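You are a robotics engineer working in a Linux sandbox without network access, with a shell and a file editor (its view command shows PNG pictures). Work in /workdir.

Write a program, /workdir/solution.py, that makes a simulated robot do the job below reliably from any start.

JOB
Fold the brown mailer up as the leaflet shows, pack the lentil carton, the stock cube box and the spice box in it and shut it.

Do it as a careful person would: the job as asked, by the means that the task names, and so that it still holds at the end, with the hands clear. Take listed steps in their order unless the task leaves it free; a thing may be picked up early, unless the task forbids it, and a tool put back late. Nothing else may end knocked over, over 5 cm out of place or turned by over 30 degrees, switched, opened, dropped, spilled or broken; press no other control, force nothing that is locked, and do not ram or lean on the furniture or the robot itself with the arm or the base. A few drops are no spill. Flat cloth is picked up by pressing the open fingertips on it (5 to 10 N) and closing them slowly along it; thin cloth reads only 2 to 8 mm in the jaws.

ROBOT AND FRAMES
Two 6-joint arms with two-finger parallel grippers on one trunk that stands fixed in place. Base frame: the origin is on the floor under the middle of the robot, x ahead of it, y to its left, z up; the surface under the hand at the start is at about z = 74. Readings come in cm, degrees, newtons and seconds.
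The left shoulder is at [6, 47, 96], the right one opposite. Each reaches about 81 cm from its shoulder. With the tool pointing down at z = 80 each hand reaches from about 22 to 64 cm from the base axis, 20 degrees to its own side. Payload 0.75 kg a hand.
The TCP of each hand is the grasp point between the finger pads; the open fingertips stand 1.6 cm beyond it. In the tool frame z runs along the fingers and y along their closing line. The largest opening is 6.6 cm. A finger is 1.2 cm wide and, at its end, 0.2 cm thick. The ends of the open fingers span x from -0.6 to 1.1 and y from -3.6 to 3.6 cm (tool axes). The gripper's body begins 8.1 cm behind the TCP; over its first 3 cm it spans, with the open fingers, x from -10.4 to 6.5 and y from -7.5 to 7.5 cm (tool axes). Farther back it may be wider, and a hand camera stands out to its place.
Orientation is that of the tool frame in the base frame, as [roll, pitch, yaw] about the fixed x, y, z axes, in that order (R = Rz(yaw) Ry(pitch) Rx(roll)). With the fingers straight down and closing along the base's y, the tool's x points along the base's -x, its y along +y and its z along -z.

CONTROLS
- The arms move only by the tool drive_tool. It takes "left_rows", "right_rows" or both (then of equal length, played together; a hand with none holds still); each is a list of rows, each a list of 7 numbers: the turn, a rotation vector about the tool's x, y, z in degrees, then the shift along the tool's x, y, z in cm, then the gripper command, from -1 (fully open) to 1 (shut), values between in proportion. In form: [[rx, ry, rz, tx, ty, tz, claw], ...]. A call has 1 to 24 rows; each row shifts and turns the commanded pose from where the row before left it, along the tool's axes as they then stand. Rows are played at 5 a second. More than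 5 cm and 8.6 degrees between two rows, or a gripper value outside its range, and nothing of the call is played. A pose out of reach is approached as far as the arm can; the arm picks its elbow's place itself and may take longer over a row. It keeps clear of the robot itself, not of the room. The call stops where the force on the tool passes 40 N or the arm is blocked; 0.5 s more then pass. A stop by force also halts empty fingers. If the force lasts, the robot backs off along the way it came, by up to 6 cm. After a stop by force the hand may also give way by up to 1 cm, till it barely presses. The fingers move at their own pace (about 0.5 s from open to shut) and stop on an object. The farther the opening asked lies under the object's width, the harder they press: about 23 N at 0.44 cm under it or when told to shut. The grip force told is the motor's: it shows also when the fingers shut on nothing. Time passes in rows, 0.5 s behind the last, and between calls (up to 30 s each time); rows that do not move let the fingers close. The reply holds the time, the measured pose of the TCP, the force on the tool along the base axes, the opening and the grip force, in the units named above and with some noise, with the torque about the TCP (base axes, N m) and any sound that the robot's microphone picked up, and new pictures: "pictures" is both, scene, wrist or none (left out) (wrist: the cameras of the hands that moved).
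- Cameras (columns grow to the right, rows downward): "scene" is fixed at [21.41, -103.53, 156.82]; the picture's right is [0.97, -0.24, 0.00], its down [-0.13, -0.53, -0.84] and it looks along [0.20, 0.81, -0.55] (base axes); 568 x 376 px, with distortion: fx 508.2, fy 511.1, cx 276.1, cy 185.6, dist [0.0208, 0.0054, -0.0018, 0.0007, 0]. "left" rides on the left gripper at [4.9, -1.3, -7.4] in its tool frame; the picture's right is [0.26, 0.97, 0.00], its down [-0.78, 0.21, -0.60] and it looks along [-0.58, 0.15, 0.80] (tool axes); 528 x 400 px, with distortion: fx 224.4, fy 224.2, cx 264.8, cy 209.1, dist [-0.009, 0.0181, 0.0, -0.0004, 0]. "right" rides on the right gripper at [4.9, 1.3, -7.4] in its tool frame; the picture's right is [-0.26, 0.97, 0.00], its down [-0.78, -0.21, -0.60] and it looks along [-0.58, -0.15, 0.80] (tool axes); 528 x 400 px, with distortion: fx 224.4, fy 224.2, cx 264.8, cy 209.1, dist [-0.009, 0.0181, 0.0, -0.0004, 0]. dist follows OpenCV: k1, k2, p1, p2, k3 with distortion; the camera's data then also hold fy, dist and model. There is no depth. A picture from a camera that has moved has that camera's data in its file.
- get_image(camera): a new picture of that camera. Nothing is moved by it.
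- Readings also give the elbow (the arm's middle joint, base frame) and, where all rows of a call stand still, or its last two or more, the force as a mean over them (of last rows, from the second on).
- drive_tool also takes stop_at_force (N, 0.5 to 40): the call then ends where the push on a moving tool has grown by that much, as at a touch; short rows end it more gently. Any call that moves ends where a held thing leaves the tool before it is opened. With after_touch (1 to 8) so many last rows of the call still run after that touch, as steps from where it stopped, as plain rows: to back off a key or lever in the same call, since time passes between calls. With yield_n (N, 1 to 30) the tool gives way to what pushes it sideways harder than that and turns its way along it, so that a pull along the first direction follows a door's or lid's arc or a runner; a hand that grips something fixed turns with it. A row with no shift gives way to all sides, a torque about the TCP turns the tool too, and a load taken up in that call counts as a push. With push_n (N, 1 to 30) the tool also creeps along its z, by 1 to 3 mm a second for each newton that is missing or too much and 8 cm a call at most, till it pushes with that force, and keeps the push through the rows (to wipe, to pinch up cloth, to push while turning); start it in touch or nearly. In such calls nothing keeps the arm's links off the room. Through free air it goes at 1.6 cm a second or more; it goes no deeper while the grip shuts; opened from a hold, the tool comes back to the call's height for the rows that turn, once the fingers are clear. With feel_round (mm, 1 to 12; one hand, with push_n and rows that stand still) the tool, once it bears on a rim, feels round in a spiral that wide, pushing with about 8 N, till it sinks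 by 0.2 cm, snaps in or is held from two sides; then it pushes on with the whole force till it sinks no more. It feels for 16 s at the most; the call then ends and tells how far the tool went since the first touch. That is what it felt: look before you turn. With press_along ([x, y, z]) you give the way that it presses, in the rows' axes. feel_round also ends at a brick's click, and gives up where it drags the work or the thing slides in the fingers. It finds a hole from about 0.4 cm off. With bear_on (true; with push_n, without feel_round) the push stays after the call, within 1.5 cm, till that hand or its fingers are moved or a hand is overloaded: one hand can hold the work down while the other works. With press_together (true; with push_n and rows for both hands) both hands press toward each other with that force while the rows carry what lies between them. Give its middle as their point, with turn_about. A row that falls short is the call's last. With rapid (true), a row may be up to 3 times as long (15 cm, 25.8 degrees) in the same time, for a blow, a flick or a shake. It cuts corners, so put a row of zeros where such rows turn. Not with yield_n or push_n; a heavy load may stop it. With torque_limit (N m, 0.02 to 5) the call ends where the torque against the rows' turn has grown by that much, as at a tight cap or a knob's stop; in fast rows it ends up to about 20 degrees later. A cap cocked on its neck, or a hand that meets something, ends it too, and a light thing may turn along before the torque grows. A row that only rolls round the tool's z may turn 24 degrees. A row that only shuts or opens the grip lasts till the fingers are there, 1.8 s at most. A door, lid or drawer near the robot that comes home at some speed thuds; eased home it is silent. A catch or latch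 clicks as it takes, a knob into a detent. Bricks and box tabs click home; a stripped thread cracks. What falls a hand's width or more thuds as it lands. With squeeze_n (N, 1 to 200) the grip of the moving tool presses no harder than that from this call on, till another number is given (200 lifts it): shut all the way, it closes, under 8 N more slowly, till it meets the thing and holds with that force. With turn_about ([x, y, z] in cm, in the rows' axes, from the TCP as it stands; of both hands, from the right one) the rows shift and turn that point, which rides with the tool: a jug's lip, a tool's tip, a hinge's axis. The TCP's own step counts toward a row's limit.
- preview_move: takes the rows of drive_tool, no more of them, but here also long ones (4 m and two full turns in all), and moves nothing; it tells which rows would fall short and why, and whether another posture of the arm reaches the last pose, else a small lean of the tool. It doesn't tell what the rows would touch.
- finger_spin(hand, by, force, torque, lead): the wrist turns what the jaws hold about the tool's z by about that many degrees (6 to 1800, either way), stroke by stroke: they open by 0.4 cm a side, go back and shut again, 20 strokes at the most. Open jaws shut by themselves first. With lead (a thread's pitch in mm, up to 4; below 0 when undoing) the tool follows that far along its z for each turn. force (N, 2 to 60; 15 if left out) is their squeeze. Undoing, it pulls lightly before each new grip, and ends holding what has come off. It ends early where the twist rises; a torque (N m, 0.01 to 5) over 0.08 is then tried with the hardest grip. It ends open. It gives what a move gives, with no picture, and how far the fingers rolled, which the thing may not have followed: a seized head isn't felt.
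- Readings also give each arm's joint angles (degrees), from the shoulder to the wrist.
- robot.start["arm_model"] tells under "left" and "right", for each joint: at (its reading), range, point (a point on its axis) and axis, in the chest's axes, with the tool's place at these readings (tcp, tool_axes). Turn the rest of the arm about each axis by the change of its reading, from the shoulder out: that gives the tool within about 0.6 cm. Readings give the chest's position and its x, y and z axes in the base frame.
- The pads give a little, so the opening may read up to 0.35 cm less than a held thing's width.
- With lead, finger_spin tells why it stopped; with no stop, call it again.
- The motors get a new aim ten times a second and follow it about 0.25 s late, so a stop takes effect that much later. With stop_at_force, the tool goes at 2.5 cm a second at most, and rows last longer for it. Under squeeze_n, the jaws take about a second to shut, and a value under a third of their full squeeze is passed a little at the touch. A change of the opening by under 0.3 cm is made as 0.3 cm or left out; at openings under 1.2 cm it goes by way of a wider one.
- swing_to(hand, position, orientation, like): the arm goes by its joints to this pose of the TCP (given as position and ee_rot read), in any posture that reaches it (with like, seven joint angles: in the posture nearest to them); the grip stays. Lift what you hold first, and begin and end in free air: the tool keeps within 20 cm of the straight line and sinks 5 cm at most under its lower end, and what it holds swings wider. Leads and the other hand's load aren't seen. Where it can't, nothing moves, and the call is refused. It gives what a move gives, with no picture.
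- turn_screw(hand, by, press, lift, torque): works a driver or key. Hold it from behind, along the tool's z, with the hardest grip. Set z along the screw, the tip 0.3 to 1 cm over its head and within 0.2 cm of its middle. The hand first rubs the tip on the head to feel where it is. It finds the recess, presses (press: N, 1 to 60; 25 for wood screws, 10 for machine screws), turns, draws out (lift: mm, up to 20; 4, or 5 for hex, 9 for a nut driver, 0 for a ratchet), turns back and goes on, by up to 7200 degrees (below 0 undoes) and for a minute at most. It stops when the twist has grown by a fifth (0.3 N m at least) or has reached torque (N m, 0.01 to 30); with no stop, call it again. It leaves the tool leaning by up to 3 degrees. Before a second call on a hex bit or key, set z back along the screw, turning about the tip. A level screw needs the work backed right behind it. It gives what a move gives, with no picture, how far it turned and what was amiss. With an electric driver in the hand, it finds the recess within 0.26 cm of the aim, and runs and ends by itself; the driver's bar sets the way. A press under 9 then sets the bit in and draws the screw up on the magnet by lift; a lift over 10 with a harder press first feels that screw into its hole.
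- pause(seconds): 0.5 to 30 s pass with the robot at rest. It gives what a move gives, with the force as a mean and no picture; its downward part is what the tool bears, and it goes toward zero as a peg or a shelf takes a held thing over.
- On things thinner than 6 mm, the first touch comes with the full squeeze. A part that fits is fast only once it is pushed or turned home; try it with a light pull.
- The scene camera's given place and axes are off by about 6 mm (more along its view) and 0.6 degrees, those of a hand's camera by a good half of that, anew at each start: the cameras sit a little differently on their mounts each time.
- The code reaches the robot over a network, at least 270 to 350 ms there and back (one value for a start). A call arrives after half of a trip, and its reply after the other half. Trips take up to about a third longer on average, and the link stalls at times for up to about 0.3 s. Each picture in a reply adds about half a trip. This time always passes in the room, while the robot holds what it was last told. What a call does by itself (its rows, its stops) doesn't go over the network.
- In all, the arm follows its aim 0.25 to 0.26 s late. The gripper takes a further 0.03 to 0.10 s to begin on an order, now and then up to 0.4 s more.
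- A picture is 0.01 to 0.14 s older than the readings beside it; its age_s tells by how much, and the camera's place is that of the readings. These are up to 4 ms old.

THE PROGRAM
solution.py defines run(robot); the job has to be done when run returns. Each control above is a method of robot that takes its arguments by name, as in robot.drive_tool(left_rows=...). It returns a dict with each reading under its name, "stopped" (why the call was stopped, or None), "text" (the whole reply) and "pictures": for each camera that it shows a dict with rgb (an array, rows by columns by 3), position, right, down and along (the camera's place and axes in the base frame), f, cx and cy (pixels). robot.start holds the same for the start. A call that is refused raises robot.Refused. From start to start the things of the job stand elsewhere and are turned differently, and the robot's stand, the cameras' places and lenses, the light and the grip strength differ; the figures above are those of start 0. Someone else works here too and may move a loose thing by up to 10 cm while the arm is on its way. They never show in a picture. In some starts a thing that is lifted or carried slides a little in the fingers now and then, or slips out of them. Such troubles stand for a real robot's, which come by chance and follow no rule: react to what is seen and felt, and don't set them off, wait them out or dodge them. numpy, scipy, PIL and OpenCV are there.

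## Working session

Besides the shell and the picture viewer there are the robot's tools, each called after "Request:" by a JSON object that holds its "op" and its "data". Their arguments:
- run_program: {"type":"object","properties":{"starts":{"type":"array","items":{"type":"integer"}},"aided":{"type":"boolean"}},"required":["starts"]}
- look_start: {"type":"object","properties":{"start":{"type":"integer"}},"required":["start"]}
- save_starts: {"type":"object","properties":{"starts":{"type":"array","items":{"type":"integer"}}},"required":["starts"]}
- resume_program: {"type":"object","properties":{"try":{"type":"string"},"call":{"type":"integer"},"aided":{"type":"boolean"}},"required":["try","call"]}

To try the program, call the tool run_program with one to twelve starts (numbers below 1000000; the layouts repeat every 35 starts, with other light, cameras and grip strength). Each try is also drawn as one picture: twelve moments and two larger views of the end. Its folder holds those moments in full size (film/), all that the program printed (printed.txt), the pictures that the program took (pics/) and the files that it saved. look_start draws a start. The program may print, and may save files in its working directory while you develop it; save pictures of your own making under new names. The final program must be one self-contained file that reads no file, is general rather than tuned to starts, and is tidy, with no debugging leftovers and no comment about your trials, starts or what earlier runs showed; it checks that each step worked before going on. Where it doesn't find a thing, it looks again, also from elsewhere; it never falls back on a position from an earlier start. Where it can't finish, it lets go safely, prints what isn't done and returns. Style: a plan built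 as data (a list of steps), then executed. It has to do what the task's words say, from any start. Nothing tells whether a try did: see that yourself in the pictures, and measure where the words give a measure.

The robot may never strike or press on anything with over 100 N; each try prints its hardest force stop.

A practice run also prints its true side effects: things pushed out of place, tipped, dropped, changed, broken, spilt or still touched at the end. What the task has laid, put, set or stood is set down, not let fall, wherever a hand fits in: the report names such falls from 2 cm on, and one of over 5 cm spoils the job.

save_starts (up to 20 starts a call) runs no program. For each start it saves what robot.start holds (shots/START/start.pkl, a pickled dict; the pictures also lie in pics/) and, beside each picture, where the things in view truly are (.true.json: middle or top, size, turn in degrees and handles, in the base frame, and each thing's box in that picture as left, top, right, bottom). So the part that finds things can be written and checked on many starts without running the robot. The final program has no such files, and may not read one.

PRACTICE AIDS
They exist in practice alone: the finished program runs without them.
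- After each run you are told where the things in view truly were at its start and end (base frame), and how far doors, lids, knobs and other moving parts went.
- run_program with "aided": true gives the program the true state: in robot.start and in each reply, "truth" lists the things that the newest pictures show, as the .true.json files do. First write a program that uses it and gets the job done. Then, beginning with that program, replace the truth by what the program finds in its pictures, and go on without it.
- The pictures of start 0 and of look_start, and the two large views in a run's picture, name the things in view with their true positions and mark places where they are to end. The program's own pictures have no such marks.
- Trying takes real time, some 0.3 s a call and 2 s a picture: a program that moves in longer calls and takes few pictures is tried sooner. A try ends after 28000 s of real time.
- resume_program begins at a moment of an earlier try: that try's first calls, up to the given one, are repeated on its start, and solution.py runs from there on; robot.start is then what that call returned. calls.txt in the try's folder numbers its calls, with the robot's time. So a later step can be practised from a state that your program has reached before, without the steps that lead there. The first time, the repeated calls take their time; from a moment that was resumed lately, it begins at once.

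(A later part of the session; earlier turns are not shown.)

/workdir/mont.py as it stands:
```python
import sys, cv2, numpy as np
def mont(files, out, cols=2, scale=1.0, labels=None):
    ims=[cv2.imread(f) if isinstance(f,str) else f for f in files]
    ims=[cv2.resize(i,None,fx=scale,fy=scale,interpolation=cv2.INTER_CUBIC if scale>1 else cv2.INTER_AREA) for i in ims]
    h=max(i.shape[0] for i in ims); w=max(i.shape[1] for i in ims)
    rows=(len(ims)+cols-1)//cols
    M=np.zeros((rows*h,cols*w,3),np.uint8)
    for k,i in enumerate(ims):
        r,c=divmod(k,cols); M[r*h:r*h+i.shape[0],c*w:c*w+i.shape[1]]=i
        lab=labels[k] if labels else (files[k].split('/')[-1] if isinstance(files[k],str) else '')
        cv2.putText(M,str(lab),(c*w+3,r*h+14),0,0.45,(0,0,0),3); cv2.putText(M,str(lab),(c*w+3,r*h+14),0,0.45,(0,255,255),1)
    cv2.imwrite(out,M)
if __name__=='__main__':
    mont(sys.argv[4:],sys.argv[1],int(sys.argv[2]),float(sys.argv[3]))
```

```bash
cd /workdir && wc -l src/*.py solution.py && cat src/i_goods.py
```

```text
   140 src/a_geom.py
   100 src/b_model.py
   205 src/c_cam.py
   138 src/d_arm.py
   132 src/dev.py
   270 src/e_cell.py
   122 src/f_find.py
   126 src/g_track.py
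   326 src/i_goods.py
   417 src/j_fold.py
   171 src/k_plan.py
  2015 solution.py
  4162 total


# ---------------------------------------------------------------- finding the goods

class Good(NamedTuple):
    """A small box: its size and colour, the hand that takes it, where it waits and its y in the mailer."""
    name: str
    length: float
    width: float
    hues: tuple
    saturation: float
    hand: str
    aside: tuple
    slot: float


THICK = 1.8
LENTILS = Good("lentil carton", 9.0, 5.0, (13.5, 24.5), 0.14, "left", (50.5, 36.5, 8), 3.4)
STOCK = Good("stock cube box", 6.5, 4.5, (75, 150), 0.1, "left", (56, 28, 8), -3.65)
SPICE = Good("spice box", 5.5, 4.5, (-15, 13), 0.2, "right", (58.5, -22.5, 0), -0.6)
GOODS = (LENTILS, STOCK, SPICE)


def good_evidence(cell, picture, good):
    """1 where the picture has this good's colour, a little under 0 where it shows something else.

    Orange takes the hue of card in shade, where it is the more vivid, and in glare, where only its place tells.
    """
    low, high = good.hues
    red, green = picture.rgb[..., 0], picture.rgb[..., 1]
    if good is LENTILS:
        mailer = cv2.dilate(mailer_mask(picture, mailer_rims(cell.box, cell.angles)), np.ones((9, 9), np.uint8))
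        high += 4 * picture.saturation + 35 * picture.glare * (1 - mailer)
        high = np.where((red - green > 48) | (red > 135), high, low)
    match = (picture.hue > low) & (picture.hue < high) & (picture.saturation > good.saturation)
    return cv2.GaussianBlur((np.where(match, 1, -0.25) * picture.free).astype(np.float32), (0, 0), 1)


def fit_good(cell, picture, good, guess):
    """The good's place close to this one, and the share of its outline that has its colour."""
    evidence = good_evidence(cell, picture, good)
    corners = [(x * good.length / 2, y * good.width / 2, z) for x in (-1, 1) for y in (-1, 1) for z in (0, THICK)]

    def outline(x):
        return cv2.convexHull(np.round(16 * picture.project(guess.shifted(*x).out(corners))).astype(np.int32))

    def score(x):
        mask = cv2.fillConvexPoly(np.zeros(evidence.shape, np.uint8), outline(x), 1, shift=4)
        return cv2.mean(evidence, mask)[0] * cv2.countNonZero(mask) / area

    area = max(1, cv2.contourArea(outline((0, 0, 0))) / 256)
    fits = [climb(score, (0, 0, yaw), (1, 1, 8), (1, 0.5, 0.25, 0.12, 0.06)) for yaw in (0, -45, 45, 90)]
    x, share = max(fits, key=lambda fit: fit[1] - (0.0007 * abs(fit[0][2]) if good in cell.goods else 0))
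    place = guess.shifted(*x)
    return place.shifted(0, 0, -180 * np.round(place.yaw / 180)), share


def search_good(cell, picture, good):
    """The best match for the good anywhere on the free part of the table."""
    grid, pixels, shown = top_view(picture, TABLE + THICK / 2, 0.5)
    evidence = picture.sample(good_evidence(cell, picture, good), pixels) * shown
    match = cv2.blur(evidence, (9, 9)) - 0.7 * cv2.blur(evidence, (29, 29))
    x, y = grid[..., 0], grid[..., 1]
    match[(x < 20) | (x > 68) | (y > 45) | (y < np.where(x < 48, -27, -40))] = -1
    spot = grid[np.unravel_index(match.argmax(), match.shape)]
    return fit_good(cell, picture, good, on_table(*spot[:2], cell.goods.get(good, Frame()).yaw))


SEARCH_POSES = [((38, -26, 22), (0, 0, 0)), ((28, -33, 22), (0, -15, 0)), ((28, -16, 22), (30, -5, 0))]


def find_good(cell, good):
    """Looks for the good with the scene camera, and then with its hand's camera from several places."""
    hand, fits = cell.hands[good.hand], []
    for pose in (None, *SEARCH_POSES):
        if pose:
            hand.swing(hand.at(*pose, frame=on_table(0, 0, 0)))
        fits.append(search_good(cell, cell.picture(hand.name if pose else "scene"), good))
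        if fits[-1][1] > (0.48 if pose else 0.58):
            break
    place, share = max(fits, key=lambda fit: fit[1])
    if share < 0.3:
        raise Failed(f"the {good.name} is not to be seen")
    cell.goods[good] = place
    return place


# ---------------------------------------------------------------- moving the goods

GRIP = 14  # N
PACKING = (0, 15, 180)  # the posture that keeps the hand clear of the upright lid
OVER_WALLS = 9.0  # a height of the fingertips at which a good clears the walls


def hover(hand, axes, place, back, x=0.0, opening=None):
    """The goal for taking a good that lies there, drawn back along the fingers."""
    return hand.at(vec(x, 0, 0.65) - back * posture(*axes)[:, 2], axes, opening, frame=place)


def take_good(cell, good, axes, low=0.0):
    """Comes down on the good, watching that it stays where it is, and grips it across its width."""
    hand, place = cell.hands[good.hand], cell.goods[good]
    if good not in cell.inside:
        hand.swing(hover(hand, axes, place, 12))
    for back in (7, 2.5):
        hand.go(hover(hand, axes, place, back, opening=WIDEST), settle=0.2)
        seen, share = fit_good(cell, cell.picture(hand.name), good, place)
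        if share < 0.3 or np.linalg.norm(seen.p - place.p) > (3 if back > 3 else 1.5):
            raise Failed(f"the {good.name} is no longer where it was")
        place = cell.goods[good] = seen
    opening = min(WIDEST, good.width + 1.3)
    hand.go(hover(hand, axes, place, 2, opening=opening), settle=0.15)
    hand.go(hover(hand, axes, place.nudged([0, 0, low, 0, 0, 0]), 0)._replace(pace=0.7), settle=0.15)
    hand.go(hand.here(opening=0), squeeze_n=GRIP)
    if abs(hand.arm.width - good.width + 0.1) > 0.45:
        raise Failed(f"the {good.name} is not between the fingers")
    hand.holds = good


def put_good(cell, good, axes, place, low=0.0, opening=1.2):
    """Lowers the good till it rests there, lets go and lifts the fingers clear of it."""
    hand = cell.hands[good.hand]

    def over(height, **more):
        return hand.at((0, 0, 0.65 + low + height), axes, frame=place, **more)
    hand.go(over(2.3, pace=1.5), settle=0.12, carrying=True)
    hand.go(over(0.5, pace=0.6), over(-0.1, pace=0.3), carrying=True)
    hand.go(hand.here(opening=min(WIDEST, good.width + opening)), squeeze_n=200)
    cell.goods[good], hand.holds = place, None
    hand.go(over(2.5, pace=1), over(OVER_WALLS))


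def set_aside(cell, good):
    """Moves the good out of the room that the folding takes."""
    hand, aside = cell.hands[good.hand], on_table(*good.aside)
    place = find_good(cell, good)
    if near(place, aside, 2.0, 15):
        return

    def margin(choice):
        skew, lean = choice
        poses = [hover(hand, (heading, lean, 0), spot, back) for heading, spot in ((skew, place), (0, aside))
                 for back in (0, 7)]
        return min(20 - 0.1 * abs(lean - 14) - 0.7 * abs(skew), *(hand.arm.margin(pose.tip) for pose in poses))
    skew, lean = max(((skew, lean) for skew in (0, 15, -15) for lean in (0, 8, 15, 22, 30, 38, 44)), key=margin)
    if margin((skew, lean)) < 1:
        raise Failed(f"the {good.name} is out of reach")
    take_good(cell, good, (skew, lean, 0))
    hand.go(hand.here(2.8 * Z, pace=1), hand.at((0, 0, 3.4), (0, lean, 0), frame=aside), carrying=True)
    put_good(cell, good, (0, lean, 0), aside)


def is_aside(cell, good):
    make_ready(cell.hands[good.hand])
    return near(find_good(cell, good), on_table(*good.aside), 2.5, 20)


# ---------------------------------------------------------------- packing

GAP = (2.3, -3.5)  # the y to which the inner sides of the first two goods are pushed
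OUTSIDE = ((-5, -24, 15), PACKING)


def slot(cell, y):
    return cell.box @ Frame((0.4, y, CARD))


def corners_in_box(cell, good):
    corners = [(x * good.length / 2, y * good.width / 2, 0) for x in (-1, 1) for y in (-1, 1)]
    return cell.box.into(cell.goods[good].out(corners))


def gap_sides(cell):
    return corners_in_box(cell, LENTILS)[:, 1].min(), corners_in_box(cell, STOCK)[:, 1].max()


def way_in(hand):
    """The way in over the mailer's side, clear of the lid."""
    return [hand.at((-1, y, OVER_WALLS + 0.6), PACKING) for y in (-24, -10)]


def enter(hand):
    if not hand.is_over_box:
        hand.swing(hand.at(*OUTSIDE))
        hand.go(*way_in(hand))


def leave(hand):
    if hand.is_over_box:
        hand.go(*reversed(way_in(hand)), hand.at(*OUTSIDE))


def look_inside(cell, goods):
    """Finds these goods in the mailer from above, and tells whether they are all there."""
    hand = cell.hands["right"]
    leave(hand.other)
    for spot in ((-1.5, 0, 11), (-3, -1.5, 12.5)):
        enter(hand)
        hand.go(hand.at(spot, PACKING, WIDEST))
        picture = cell.picture(hand.name)
        box, _, share = fine_fit([picture], rough_fit([picture], cell.box, cell.angles, {})[0], cell.angles, {}, {})
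        if share > 0.3:
            cell.note_box(box)
        else:
            leave(hand)
            look(cell)
        fits = {good: max((fit_good(cell, picture, good, slot(cell, y)) for y in (-5, 0, 5)), key=lambda fit: fit[1])
                for good in goods}
        cell.inside = [good for good, (place, share) in fits.items()
                       if share > 0.3 and in_panel("floor", cell.box.into(place.p))]
        cell.goods.update({good: fits[good][0] for good in cell.inside})
        if len(cell.inside) == len(goods):
            break
    leave(hand)
    return len(cell.inside) == len(goods)


def way_from(hand, place):
    """The way into the mailer for a good that lies there: up, out past the lid's wing, and in over the side."""
    box = hand.cell.box
    outward = hand.mirror @ Y * min(0, -24 - (hand.mirror @ box.into(place.p))[1])
    lifted = [hand.at((0, 0, 3.45), PACKING, pace=pace, frame=Frame(place.p + box.R @ shift, place.R))
              for shift, pace in ((0 * Y, 1), (outward, 2.5))]
    return lifted + way_in(hand)


def can_carry_in(hand, place):
    """Whether the hand can take a good from there into the mailer without its wrist's roll meeting the end stop."""
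    tips = [goal.tip for goal in (hover(hand, PACKING, place, 0), hover(hand, PACKING, place, 12),
                                  *way_from(hand, place))]
    return min(map(hand.arm.margin, tips)) > 3 and np.ptp([hand.arm.posture_for(tip)[5] for tip in tips]) < 90


def draw_clear(cell, good):
    """Draws the good under the shut fingertips to where the hand has room to take it.

    Close in, the hand would meet the mailer's side or the lid's wing; far out, the things that stand round the work.
    """
    hand = cell.hands[good.hand]
    x, y, _ = hand.mirror @ cell.box.into(cell.goods[good].p) - (0.5, 0.8, 0)
    inmost, outmost = -22.5 + 0.6 * max(0, x - 14), -38 - 0.7 * max(0, x - 5)
    if outmost < y < inmost:
        return
    end = np.clip(y, outmost + 2.5, inmost - 1.5)

    def on_top(y, height, pace=2.5, push=0):
        return hand.at((x, y, THICK + height), (75, 44 + y, -20), 0, pace, -push * Z)
    make_ready(hand)
    hand.go(on_top(y - 2, 5), on_top(y, 1.5), settle=0.2)
    hand.go(on_top(y, 0, 0.3), on_top(y, 0, push=4), on_top(end, 0, 0.8, 4))
    hand.go(on_top(end, 0), on_top(end, 1.5, 0.5), on_top(end + 1, 5), hand.at(*READY[0], WIDEST))
    find_good(cell, good)


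def pack(cell, good):
    """Lays the good on the mailer's floor; the last one goes into the gap between the others."""
    hand, place, low, opening = cell.hands[good.hand], slot(cell, good.slot), 0.0, 0.9
    if good is SPICE:
        place, low, opening = slot(cell, np.mean(gap_sides(cell))), 0.4, 0.45
    if good in cell.inside:
        enter(hand)
        take_good(cell, good, PACKING, low)
        route = [hand.at((-0.6, 0, OVER_WALLS), PACKING, pace=1, frame=cell.goods[good])]
    else:
        find_good(cell, good)
        draw_clear(cell, good)
        if not can_carry_in(hand, cell.goods[good]):
            set_aside(cell, good)
        take_good(cell, good, PACKING, low)
        route = way_from(hand, cell.goods[good])
    hand.go(*route, hand.at((-0.6, 0, OVER_WALLS), PACKING, frame=place), carrying=True)
    put_good(cell, good, PACKING, place, low + 0.3 * (good is SPICE), opening)


def is_packed(cell, good):
    """Whether the good lies on the floor near its place, clear of where the flap comes down."""
    if not look_inside(cell, GOODS[:GOODS.index(good) + 1]):
        return False
    corners = corners_in_box(cell, good)
    return (abs(corners[:, :2] - (0.4, 0)) < (5.6, 9.2)).all() and abs(corners[:, 1].mean() - good.slot) < 2.2


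def make_gap(cell):
    """Pushes the two goods in the mailer toward its sides with the shut fingers."""
    hand, middle = cell.hands["right"], np.mean(gap_sides(cell))
    enter(hand)
    hand.other.go(*press_rim(hand.other, 12, lean=55))
    hand.go(hand.at((0.7, middle, OVER_WALLS), PACKING, 0), hand.at((0.7, middle, 3), PACKING), settle=0.15)
    hand.go(hand.at((0.7, middle, 0.8), PACKING, pace=0.7))
    for good, side, edge in zip(GOODS, (1, -1), GAP):
        def beside(y, **more):
            return hand.at((corners_in_box(cell, good)[:, 0].mean() + 0.35, y, 0.8), (6.5 * side, *PACKING[1:]), **more)
        hand.go(beside(middle, pace=0.7), beside(edge - 0.77 * side, pace=0.25), settle=0.1)
    hand.go(hand.at((0.7, SPICE.slot, 0.8), PACKING, pace=0.7), hand.at((0.7, SPICE.slot, OVER_WALLS), PACKING))
    hand.other.go(*leave_rim(hand.other))


def has_gap(cell):
    return look_inside(cell, (LENTILS, STOCK)) and np.subtract(*gap_sides(cell)) > SPICE.width + 0.6


def in_way_of_wings(cell):
    """The goods that lie where a wing comes down, each with the y of its outer edge."""
    edges = {good: abs(corners_in_box(cell, good)[:, 1]).max() for good in (LENTILS, STOCK)}
    return {good: edge for good, edge in edges.items() if edge > 7.55}


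def close_up(cell):
    """Pushes those goods in from the side wall, with the hand astride it."""
    for good, edge in in_way_of_wings(cell).items():
        hand = cell.hands["left" if good is LENTILS else "right"]
        x, gap = corners_in_box(cell, good)[:, 0].mean() + 0.35, edge / 2 + 4.6

        def astride(y, z, pace=2.5):
            return hand.at((x, -y, z), (6.5, *PACKING[1:]), 5, pace, finger=Y)
        hand.other.go(*press_rim(hand.other, 12))
        hand.swing(hand.at(*OUTSIDE))
        hand.go(astride(7.9, OVER_WALLS), astride(7.9, 4.5), astride(gap, 2.9), settle=0.12)
        hand.go(astride(gap, 0.9, 0.4), astride(7.7, 0.9, 0.15), settle=0.1)
        hand.go(astride(8.1, 2.9, 0.5), astride(8.1, OVER_WALLS))
        hand.other.go(*leave_rim(hand.other))
        leave(hand)


def has_room_for_wings(cell):
    return look_inside(cell, GOODS) and not in_way_of_wings(cell)
```

```bash
cd /workdir && ls runs/096_start1038/pics/*.png | tail -24 | xargs -n1 basename | tr '\n' ' '; python3 mont.py /tmp/m1.png 4 0.75 $(ls runs/096_start1038/pics/*_right.png | tail -16); sed -n 540,760p runs/096_start1038/calls.txt | awk '{printf "%s %s %s | ", $1,$2,$4} END{print ""}'
```

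```text
489_left.png 507_right.png 510_scene.png 512_left.png 515_left.png 520_left.png 542_right.png 564_right.png 566_scene.png 569_right.png 571_right.png 585_right.png 617_right.png 619_right.png 646_right.png 648_right.png 666_right.png 668_right.png 684_right.png 686_right.png 707_right.png 709_right.png 727_right.png 729_right.png 540 1098.2 drive_tool | 541 1099.4 drive_tool | 542 1102.3 swing_to | 543 1105.4 drive_tool | 544 1108.2 drive_tool | 545 1110.7 drive_tool | 546 1114.0 drive_tool | 547 1117.9 drive_tool | 548 1123.6 drive_tool | 549 1124.8 drive_tool | 550 1127.2 swing_to | 551 1130.3 drive_tool | 552 1131.3 drive_tool | 553 1132.4 drive_tool | 554 1133.5 drive_tool | 555 1134.6 drive_tool | 556 1135.6 drive_tool | 557 1139.3 drive_tool | 558 1140.3 drive_tool | 559 1141.4 drive_tool | 560 1142.5 drive_tool | 561 1143.5 drive_tool | 562 1144.6 drive_tool | 563 1147.1 drive_tool | 564 1150.4 drive_tool | 565 1154.2 drive_tool | 566 1155.2 swing_to | 567 1158.3 drive_tool | 568 1160.3 drive_tool | 569 1160.6 get_image | 570 1162.7 drive_tool | 571 1163.1 get_image | 572 1167.8 drive_tool | 573 1173.5 drive_tool | 574 1174.8 drive_tool | 575 1177.2 swing_to | 576 1180.3 drive_tool | 577 1183.1 drive_tool | 578 1184.2 drive_tool | 579 1185.3 drive_tool | 580 1186.4 drive_tool | 581 1187.5 drive_tool | 582 1188.5 drive_tool | 583 1191.2 drive_tool | 584 1194.4 drive_tool | 585 1198.1 drive_tool | 586 1203.8 drive_tool | 587 1205.0 drive_tool | 588 1207.4 swing_to | 589 1210.5 drive_tool | 590 1213.6 drive_tool | 591 1216.1 drive_tool | 592 1219.5 drive_tool | 593 1222.7 drive_tool | 594 1223.8 swing_to | 595 1227.0 drive_tool | 596 1228.9 drive_tool | 597 1229.2 get_image | 598 1231.3 drive_tool | 599 1231.6 get_image | 600 1236.3 drive_tool | 601 1242.0 drive_tool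 | 602 1243.2 drive_tool | 603 1245.6 swing_to | 604 1248.7 drive_tool | 605 1249.7 drive_tool | 606 1250.8 drive_tool | 607 1251.9 drive_tool | 608 1254.7 drive_tool | 609 1255.9 drive_tool | 610 1258.4 drive_tool | 611 1261.7 drive_tool | 612 1265.3 drive_tool | 613 1267.7 swing_to | 614 1270.8 drive_tool | 615 1272.7 drive_tool | 616 1273.1 get_image | 617 1275.1 drive_tool | 618 1275.5 get_image | 619 1280.1 drive_tool | 620 1285.8 drive_tool | 621 1287.1 drive_tool | 622 1288.2 swing_to | 623 1291.2 drive_tool | 624 1292.3 drive_tool | 625 1293.4 drive_tool | 626 1296.3 drive_tool | 627 1298.8 drive_tool | 628 1302.0 drive_tool | 629 1305.7 drive_tool | 630 1308.1 swing_to | 631 1311.2 drive_tool | 632 1313.2 drive_tool | 633 1313.6 get_image | 634 1315.6 drive_tool | 635 1315.9 get_image | 636 1320.5 drive_tool | 637 1326.3 drive_tool | 638 1327.8 drive_tool | 639 1328.8 swing_to | 640 1331.9 drive_tool | 641 1332.9 drive_tool | 642 1334.0 drive_tool | 643 1335.2 drive_tool | 644 1338.0 drive_tool | 645 1339.2 drive_tool | 646 1340.2 drive_tool | 647 1341.2 drive_tool | 648 1342.4 drive_tool | 649 1343.4 drive_tool | 650 1345.9 drive_tool | 651 1349.3 drive_tool | 652 1352.9 drive_tool | 653 1355.3 swing_to | 654 1358.3 drive_tool | 655 1360.2 drive_tool | 656 1360.7 get_image | 657 1362.7 drive_tool | 658 1363.1 get_image | 659 1367.9 drive_tool | 660 1373.5 drive_tool | 661 1374.8 drive_tool | 662 1375.9 swing_to | 663 1379.0 drive_tool | 664 1380.0 drive_tool | 665 1381.1 drive_tool | 666 1382.1 drive_tool | 667 1385.1 drive_tool | 668 1386.2 drive_tool | 669 1388.7 drive_tool | 670 1392.2 drive_tool | 671 1395.9 drive_tool | 672 1398.3 swing_to | 673 1401.3 drive_tool | 674 1403.3 drive_tool | 675 1403.6 get_image | 676 1405.6 drive_tool | 677 1405.9 get_image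 | 678 1410.6 drive_tool | 
```

View /tmp/m1.png

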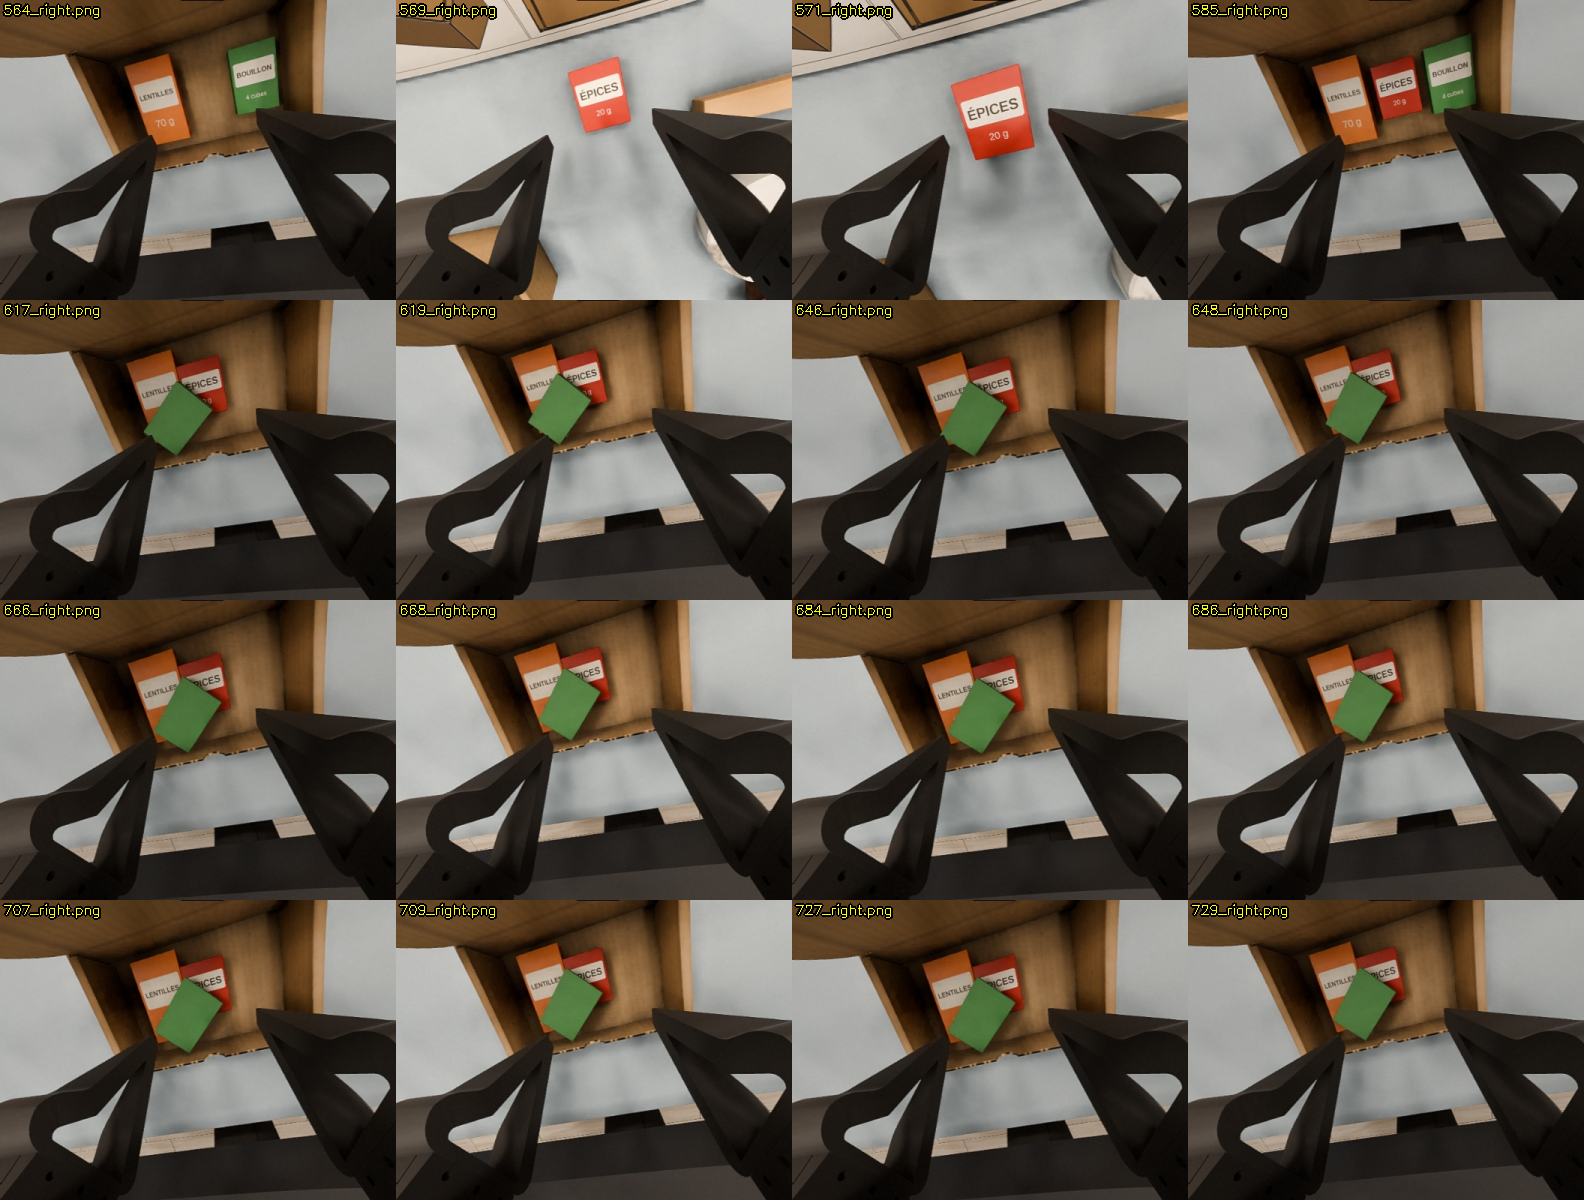

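View /workdir/runs/096_start1038/film.png

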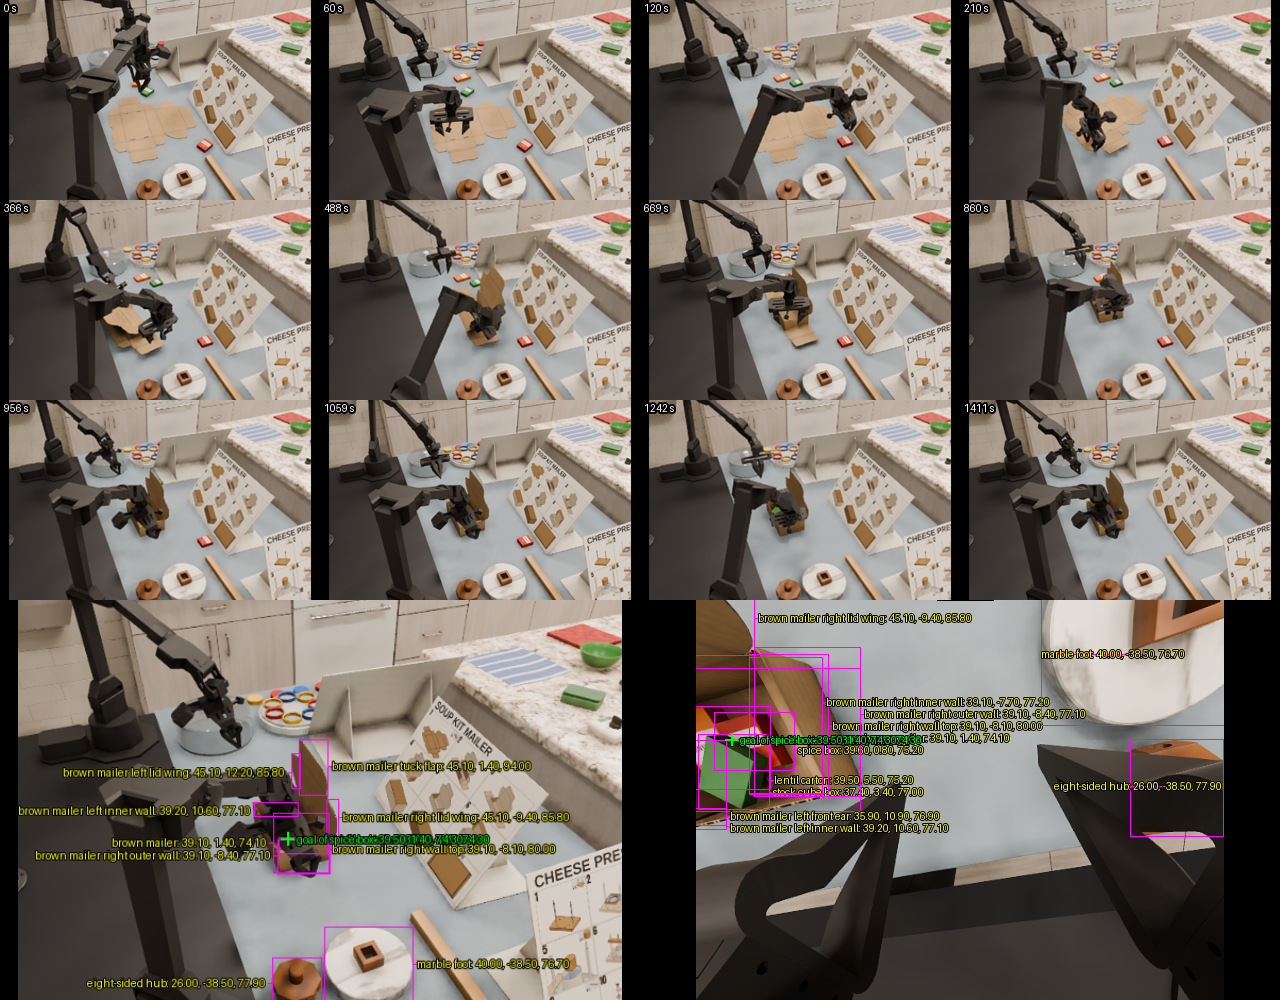

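```bash
cd /workdir && cat src/dev.py && cat build.sh && cat exp_base.py && cat src/k_plan.py
```

```text
# ================= dev harness
import pickle, traceback, base64, zlib, io
np.set_printoptions(linewidth=200, suppress=True, precision=1)
LOG = []; LINES = []; STATE = None; FIRST = 0; LAST = 99; HOOK = None; PRECHECK = ()
LONG = {'front wall':'front','back wall':'back','lid':'lid','tuck flap':'flap'}; SHORT = {'front':'F','back':'B','lid':'lid','flap':'flap'}
for _h in HANDS:
    for _a,_b,_c in (('front ear','fe','front ear'),('back ear','be','back ear'),('outer wall','o','outer'),('wall top','t','top'),('inner wall','i','inner'),('lid wing','w','wing')):
        SHORT[_h+' '+_c]=_h[0].upper()+_b; LONG[_h+' '+_a]=_h+' '+_c
def note(*a): LINES.append(' '.join(map(str,a)))
class Counted:
    def __init__(s,robot,n): s.r,s.n,s.start,s.Refused,s.T,s.tag=robot,n,robot.start,robot.Refused,{},''
    def __getattr__(s,k):
        f=getattr(s.r,k)
        def g(**a):
            try: r=f(**a)
            except s.Refused as e: s.n+=1; note('    refused',k,str(e)[:150]); raise
            s.n+=1; i=r['text'].find('heard:')
            if i>=0: note('    #',s.n,r['text'][i:i+60].split('\n')[0])
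            if r.get('stopped'): note('    #',s.n,'STOP',r['stopped'][:62],[f.name+':'+str(f.lineno) for f in traceback.extract_stack()[-7:-1] if f.name not in('go','move','play','both','counted')][-1:])
            if k=='preview_move':
                if 'short by' in r['text'] or 'PREV' in TRACE: note('    #',s.n,'PREVIEW',r['text'][:300])
                return r
            if 'out of reach' in r['text']: note('    #',s.n,'REACH',[l[:420] for l in r['text'].split('\n') if 'reach' in l],r.get('left_joint angles'),r.get('right_joint angles'))
            s.T.update(truth_of(r)); s.last=r
            return r
        return g
def truth_of(reply): return {t['name']:t for t in reply.get('truth',[])}
def true_box(T):
    m=T.get('brown mailer')
    if not m: return None
    ys=[m['yaw']+90]
    for k,off in (('front wall',-90),('back wall',90),('left outer wall',0),('right outer wall',180)):
        t=T.get('brown mailer '+k)
        if t and 'axis' in t: ys.append((np.degrees(np.arctan2(t['axis'][1],t['axis'][0]))+off-ys[0]+180)%360-180+ys[0])
    return on_table(*m['centre'][:2],np.mean(ys))
def true_angles(T): return {v:T['brown mailer '+k]['now'] for k,v in LONG.items() if 'brown mailer '+k in T}
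_picture=Cell.picture
def picture(cell,camera):
    pic=_picture(cell,camera); r=cell.robot.last; d=dict(r['pictures'][camera])
    d['rgb']=cv2.imencode('.png',np.asarray(d['rgb'],np.uint8))[1]
    LOG.append(dict(n=cell.robot.n,tag=cell.robot.tag,by=traceback.extract_stack()[-2].name,cam=camera,data=d,frame=(pic.frame.p,pic.frame.R),box=cell.box and (cell.box.p,cell.box.R),truth=truth_of(r),angles=dict(cell.angles),
        gauge=(cell.gauge.p,cell.gauge.R) if hasattr(cell,'gauge') else None,tips={h:(a.tip.p,a.tip.R,a.width) for h,a in cell.arms.items()}))
    return pic
Cell.picture=picture
_look,_fine,_fit_good,_calibrate=look,fine_fit,fit_good,calibrate
SHARES=[]
def fine_fit(*a):
    r=_fine(*a); SHARES.append(round(float(r[2]),2)); return r
def look(cell,expected=None,extra=()):
    cell.robot.T={}; SHARES.clear(); n=len(LOG)-len(extra)
    try: return _look(cell,expected,extra)
    finally:
        for l in LOG[n:]: l['expected']=expected or {}; l['result']=(cell.box.p,cell.box.R,dict(cell.angles))
        T=cell.robot.T; b=true_box(T); A=true_angles(T); s=f'  look {cell.box.p[:2]} {cell.box.yaw:.1f} q{SHARES}'
        if b is not None:
            if not hasattr(cell,'gauge') or cell.robot.tag.startswith('0'): cell.gauge=cell.box@b.inverse(); s+=f' gauge {cell.gauge.out(b.p)[:2]-b.p[:2]} {cell.gauge.yaw:.1f}'
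            e=(cell.gauge@b).inverse()@cell.box; s+=f' err {e.p[:2]} {e.yaw:.1f}'+(f" TILT {T['brown mailer']['tilt']}" if T['brown mailer']['tilt'] else '')
        for n in SHORT:
            est=cell.angles.get(n,0)
            if n in (expected or {}) or abs(A.get(n,est)-est)>5: s+=f" {SHORT[n]}={est:.0f}"+(f"/{A[n]:.0f}" if n in A else '')
        note(s)
def fit_good(cell,picture,good,guess):
    p,share=_fit_good(cell,picture,good,guess); t=LOG[-1]['truth'].get(good.name); s=f'  {good.name[:5]} {(picture.hand or "scene")[0]} {p.p[:2]} {p.yaw:.0f} s{share:.2f}'
    if p.p[2]>TABLE+0.1: q=cell.box.inverse()@p; s+=f' in {q.p[:2]} {q.yaw:.0f}'
    if t and hasattr(cell,'gauge'): e=(cell.gauge@on_table(*t['centre'][:2],t['yaw']+90)).inverse()@p; s+=f" err {e.p[:2]} {(e.yaw+90)%180-90:.0f}"+(f" TILT {t['tilt']} z{t['centre'][2]}" if t['tilt'] else '')
    note(s); return p,share
def show(cell,tag,cams=('scene',)):
    cell.robot.T={}; old,cell.robot.tag=cell.robot.tag,tag
    for c in cams: cell.picture(c)
    T=cell.robot.T; b=true_box(T); cell.robot.tag=old
    note(f'   [{tag}]',*((f'{(cell.box.inverse()@cell.gauge@b).p[:2]} {(cell.box.inverse()@cell.gauge@b).yaw:.1f} t{T["brown mailer"]["tilt"]}',) if b is not None else ()),*[f'{SHORT[n]}={a:.0f}' for n,a in true_angles(T).items() if abs(a-cell.angles.get(n,0))>3],
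      '|',*[f"{h[0]} {cell.box.into(a.tip.p)} e{cell.box.R.T@(a.tip.p-cell.planned_tip(h).p)} w{a.width} F{a.force.round(0)}" for h,a in cell.arms.items() if a.tip.p[2]<86 or h in cams])
def checkpoint(cell,name):
    d={k:v for k,v in cell.__dict__.items() if k not in('robot','reply','hands','goods','inside')}; d['goods']={g.name:p for g,p in cell.goods.items()}
    class P(pickle.Pickler):
        def persistent_id(s,o):
            if isinstance(o,(Frame,Arm)): return (type(o).__name__,o.__dict__)
    with open(f'state_{name}.pkl','wb') as f: P(f).dump((cell.robot.n,name,d))
def restore(robot,blob):
    global FIRST
    class U(pickle.Unpickler):
        def persistent_load(s,p):
            o=object.__new__(globals()[p[0]]); o.__dict__.update(p[1]); return o
    n,FIRST,d=U(io.BytesIO(zlib.decompress(base64.b64decode(blob)))).load()
    cell=object.__new__(Cell); cell.locked=set(); cell.felt=set(); cell.inside=[]; cell.__dict__.update(d); cell.robot=Counted(robot,n); cell.reply=robot.start; cell.take(robot.start)
    cell.hands={h:Hand(cell,h) for h in HANDS}; cell.goods={g:d['goods'][g.name] for g in GOODS if g.name in d['goods']}
    return cell
_look_inside=look_inside
def look_inside(cell,goods):
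    cell.robot.T={}; SHARES.clear()
    n=len(LINES)
    try: return _look_inside(cell,goods)
    finally:
        b=true_box(cell.robot.T); LOG[-1]['result']=(cell.box.p,cell.box.R,dict(cell.angles)); s=''
        fits=[l for l in LINES[n:] if re.match(r'  \w{5} r ',l)]; LINES[n:]=[l for l in LINES[n:] if l not in fits]+[max(fits[i:i+3],key=lambda l:float(re.search(r' s(\S+)',l[8:])[1])) for i in range(0,len(fits),3)]
        if b is not None: e=(cell.gauge@b).inverse()@cell.box; s=f'err {e.p[:2]} {e.yaw:.1f}'
        note(f'  inside q{SHARES} {s}',*[f'{g.name[:2]} {corners_in_box(cell,g)[:,1].min():.1f}..{corners_in_box(cell,g)[:,1].max():.1f}' for g in goods])
_back_off=back_off
def back_off(cell):
    import sys; note('  FAILED:',str(sys.exc_info()[1])[:100]); show(cell,'fail',('scene',*HANDS)); _back_off(cell)
_move=Cell.move; TRACE=set()
MOVES=[]
def move(cell,**k):
    hs=[h for h in HANDS if h in k]
    if 'split' in TRACE and len(hs)==1 and len(k[hs[0]])>1 and any(f.name in TRACE for f in traceback.extract_stack()):
        for g in k[hs[0]]: move(cell,**{**k,hs[0]:[g]})
        return
    try: _move(cell,**k)
    finally:
        if cell.box is not None: MOVES.append(f"#{cell.robot.n} "+' '.join(f'{f.name}:{f.lineno}' for f in [f for f in traceback.extract_stack() if f.name not in('go','move','both')][-1:])+' '+' '.join(f"{h[0]} {cell.box.into(a.tip.p)} e{cell.box.R.T@(a.tip.p-cell.planned_tip(h).p)} r{np.linalg.norm(rotvec(a.tip.R.T@cell.planned_tip(h).R)):.0f} w{a.width} F{(cell.box.R.T@a.force).round(0)}" for h,a in cell.arms.items() if h in k or a.push.any()))
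    f=[f for f in traceback.extract_stack() if f.name in TRACE]
    if f: show(cell,f'{f[-1].name[:4]}{f[-1].lineno}',('scene',*[h for h in HANDS if h in k and 'cams' in TRACE]))
Cell.move=move
def run(robot):
    cell=restore(robot,STATE) if STATE else Cell(Counted(robot,0)); result='done'
    try:
        if HOOK: HOOK(cell)
        for number,step in enumerate(PLAN):
            if not FIRST<=number<=LAST: continue
            checkpoint(cell,number); cell.robot.tag=f'{number}'; note(f'{number} {step.words} #{cell.robot.n}')
            if number in PRECHECK:
                keep=cell.box,dict(cell.angles); n=len(LINES); ok=step.check(cell); cell.box,cell.angles=keep; LINES[n:]=['  PRE %s '%ok+l for l in LINES[n:]]
            def counted(cell,*a,f=step.action): note('  try'); return f(cell,*a)
            places=step.action in (drag_blank,slide_box); placing=[p for p in PLAN[:number] if p.action in (drag_blank,slide_box)]
            trouble=carry_out(cell,step._replace(action=counted),placing[-1] if placing and not places else None)
            if trouble: result=f'FAILED at {number} {step.words}: {trouble}'; break
        else: checkpoint(cell,LAST+1); note(f'end #{cell.robot.n}')
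    except Exception: result='CRASH '+traceback.format_exc()[-900:]
    print(result); note(result)
    pickle.dump(LOG,open('log.pkl','wb')); open('moves.txt','w').write('\n'.join(MOVES)+'\n'); open('dev.txt','w').write('\n'.join(LINES)+'\n')
#!/bin/bash
# build.sh [final | [state.pkl]] ; exp.py holds dev settings
cd /workdir
if [ "$1" = final ]; then cat src/[a-z]_*.py > solution.py; else
cat src/[a-z]_*.py src/dev.py exp.py > solution.py
if [ -n "$1" ]; then python3 -c "
import base64,zlib
print();print('STATE=',base64.b64encode(zlib.compress(open('$1','rb').read())))" >> solution.py; fi; fi
python3 -c "import ast;ast.parse(open('solution.py').read())"
TRACE={'tuck_flap','shut_lid'}
_show=show
def show(cell,tag,cams=()): _show(cell,tag,('scene',*[c for c in cams if c!='scene' and tag=='fail']))


# ---------------------------------------------------------------- the plan

class Step(NamedTuple):
    """What to do, how to tell that it worked, and how far (cm, degrees) the mailer may lie from its place for it."""
    words: str
    action: Callable
    arguments: tuple
    check: Callable
    tries: int = 3
    slack: tuple = (4, 15)


def folded(**ranges):
    """A check that these creases stand at angles within (least, usual, most)."""
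    ranges = {name.replace("_", " "): angles for name, angles in ranges.items()}

    def check(cell, extra=()):
        look(cell, {name: usual for name, (_, usual, _) in ranges.items()}, extra)
        return all(least <= cell.angles[name] <= most for name, (least, _, most) in ranges.items())
    return check


def creased(name, **ranges):
    """A check for a crease that shows badly in pictures, so that the fingers must also have felt it give."""
    return lambda cell: folded(**ranges)(cell) and name in cell.felt


def turned_in(name):
    """A check of this side's ears, with one more picture from where the front one is not seen on edge."""
    def check(cell):
        cell.hands[name].swing(cell.hands[name].at((2, -22, 14), (100, 15, 0)))
        return folded(**{f"{name} {wall} ear": TURNED_IN for wall in ("front", "back")})(cell, [cell.picture(name)])
    return check


def wing_in(name):
    """A check of this wing, with one more picture from the front, where it would stick out if it were not in."""
    def check(cell):
        make_ready(cell.hands[name])
        cell.hands[name].swing(cell.hands[name].at((-7, -9, 17), (0, 0, 0)))
        return folded(**{f"{name} wing": WING_IN})(cell, [cell.picture(name)]) and f"{name} wing" in cell.felt
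    return check


def placed(place, distance=1.3, angle=3):
    def check(cell):
        look(cell)
        return near(cell.box, on_table(*place), distance, angle)
    return check


def is_locked(cell):
    """Whether both sides stand; from then on the box's body is known to be square and its lid upright."""
    if not folded(left_outer=SQUARE, right_outer=SQUARE)(cell):
        return False
    cell.angles = {name: 90 for name in PANELS if name.endswith(("front", "back", "ear", "outer", "top", "inner"))}
    cell.angles["lid"] = 0
    cell.locked = set(cell.angles)
    return True


def is_shut(cell):
    """Whether the lid was felt to come home and has stayed down, with no flap sticking out in front."""
    look(cell, {"lid": 90, "flap": 90})
    return "shut" in cell.felt and cell.angles["lid"] > 84 and cell.angles["lid"] + cell.angles["flap"] > 140


def goods_steps(words, action, check, goods):
    return [Step(words.format(good.name), action, (good,), partial(check, good=good), 4) for good in goods]


# Where the mailer has to lie for the hands to reach: x, y and turn in the base frame.
FIRST_PLACE, SECOND_PLACE, THIRD_PLACE, PACKING_PLACE = (33.8, 1.5, 14), (42.2, 3.8, 1), (41.5, 10.5, 0), (38.5, 1, 0)
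CLOSE = (1.7, 6)

# Least, usual and most angle of a crease.
LIFTED, STANDING, TURNED_IN, SQUARE = (10, 16, 40), (70, 83, 100), (55, 93, 120), (80, 90, 98)
RIM_TOP, RIM_INSIDE, WING_IN = (50, 88, 120), (60, 92, 145), (42, 95, 130)

PLAN = [
    Step("find the blank", survey, (), is_surveyed),
    *goods_steps("set the {} aside", set_aside, is_aside, GOODS),
    Step("slide the blank between the hands", drag_blank, (FIRST_PLACE,), placed(FIRST_PLACE), 7),
    Step("lift the right side's edge", lift_edge, ("right", 0, -21.97, 42), folded(right_inner=LIFTED), 5, CLOSE),
    Step("lift the right front ear", lift_edge, ("right", -8.6, -15.03, 40), folded(right_front_ear=LIFTED), 5, CLOSE),
    Step("lift the left side's edge", lift_edge, ("left", 0, -21.97, 42), folded(left_inner=LIFTED), 5, CLOSE),
    Step("lift the left back ear", lift_edge, ("left", 8.6, -15.03, 37), folded(left_back_ear=LIFTED), 5, CLOSE),
    Step("raise the back wall", raise_wall, ("left", "back", 28, ((-3, 0), (70, 35, 0), 5)),
         folded(back=STANDING, lid=(-15, 0, 15), left_back_ear=(-40, 0, 40), right_back_ear=(-40, -10, 40)), 3, CLOSE),
    Step("slide the blank outward", drag_blank, (SECOND_PLACE,), placed(SECOND_PLACE), 7),
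    Step("raise the front wall", raise_wall, ("right", "front", 5, ((-1.2, -1), (82, 20, 0), 3.6)),
         folded(front=STANDING, left_front_ear=(-40, -5, 40), right_front_ear=(-40, 0, 40))),
    Step("fold the right ears in", fold_ears, ("right",), turned_in("right")),
    Step("fold the left ears in", fold_ears, ("left",), turned_in("left")),
    Step("push the walls upright", square_walls, (), folded(front=(76, 88, 98), back=SQUARE)),
    Step("roll the left side in", roll_side, ("left",),
         creased("left tabs", left_outer=SQUARE, left_top=RIM_TOP, left_inner=RIM_INSIDE), 4),
    Step("slide the box to the left", slide_box, (THIRD_PLACE,), placed(THIRD_PLACE, 1.5, 4), 4),
    Step("roll the right side in", roll_side, ("right",),
         creased("right tabs", right_outer=SQUARE, right_top=RIM_TOP, right_inner=RIM_INSIDE), 4),
    Step("press the sides home", seat_sides, (), is_locked),
    Step("slide the box between the hands", slide_box, (PACKING_PLACE,), placed(PACKING_PLACE), 4),
    *goods_steps("pack the {}", pack, is_packed, (LENTILS, STOCK)),
    Step("make room between them", make_gap, (), has_gap),
    *goods_steps("pack the {}", pack, is_packed, (SPICE,)),
    Step("make room for the wings", close_up, (), has_room_for_wings, 6),
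    Step("crease the tuck flap", bend_flap, (), creased("flap", flap=(45, FLAP_REST, 75))),
    Step("fold the left wing in", fold_wing, ("left",), wing_in("left")),
    Step("fold the right wing in", fold_wing, ("right",), wing_in("right")),
    Step("set the box straight", slide_box, (PACKING_PLACE,), placed(PACKING_PLACE, 1.5, 4), 4),
    Step("shut the lid", shut_lid, (), is_shut, 4, (1.7, 4.5)),
]


def lower_load(hand):
    """Brings a good that is still in the fingers down till it rests on something."""
    good, hand.holds = hand.holds, None
    if good and hand.arm.width > good.width - 1:
        hand.go(hand.here((0.65 - hand.fingertip(Y)[2]) * Z, pace=0.5), stop_at_force=10)


def back_off(cell):
    """Lets go of everything and draws both hands back into free air, the one that holds the mailer down last."""
    for hand in sorted(cell.hands.values(), key=lambda hand: hand.name not in cell.moved):
        if hand.is_clear:
            continue
        for move in (lambda: lower_load(hand),
                     lambda: hand.go(hand.here(opening=WIDEST), squeeze_n=200),
                     lambda: hand.go(hand.here(0.5 * Z, pace=0.5), hand.here(0.5 * Z, back=7)),
                     lambda: hand.go(hand.here((0, -4, max(0, 13 - hand.fingertip(Y)[2]))))):
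            with suppress(Failed, cell.robot.Refused):
                move()


def carry_out(cell, step, placing=None):
    """Does a step till its check passes; returns what was amiss if it never does.

    If the mailer has left its place meanwhile, the last step that placed it is done again first.
    """
    trouble = None
    for _ in range(step.tries):
        if placing and not near(cell.box, on_table(*placing.arguments[0]), *step.slack):
            carry_out(cell, placing)
        trouble = "it does not look right"
        try:
            step.action(cell, *step.arguments)
        except (Failed, cell.robot.Refused) as error:
            trouble = str(error)
            back_off(cell)
        try:
            if step.check(cell):
                return None
        except (Failed, cell.robot.Refused) as error:
            trouble = str(error)
            back_off(cell)
    return trouble


def run(robot):
    cell, placing = Cell(robot), None
    for number, step in enumerate(PLAN):
        places = step.action in (drag_blank, slide_box)
        trouble = carry_out(cell, step, None if places else placing)
        if trouble:
            print(f"Could not {step.words}: {trouble}.")
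            print("Not done: " + "; ".join(left.words for left in PLAN[number:]) + ".")
            return
        placing = step if places else placing
    print("The mailer is folded, packed and shut.")
```

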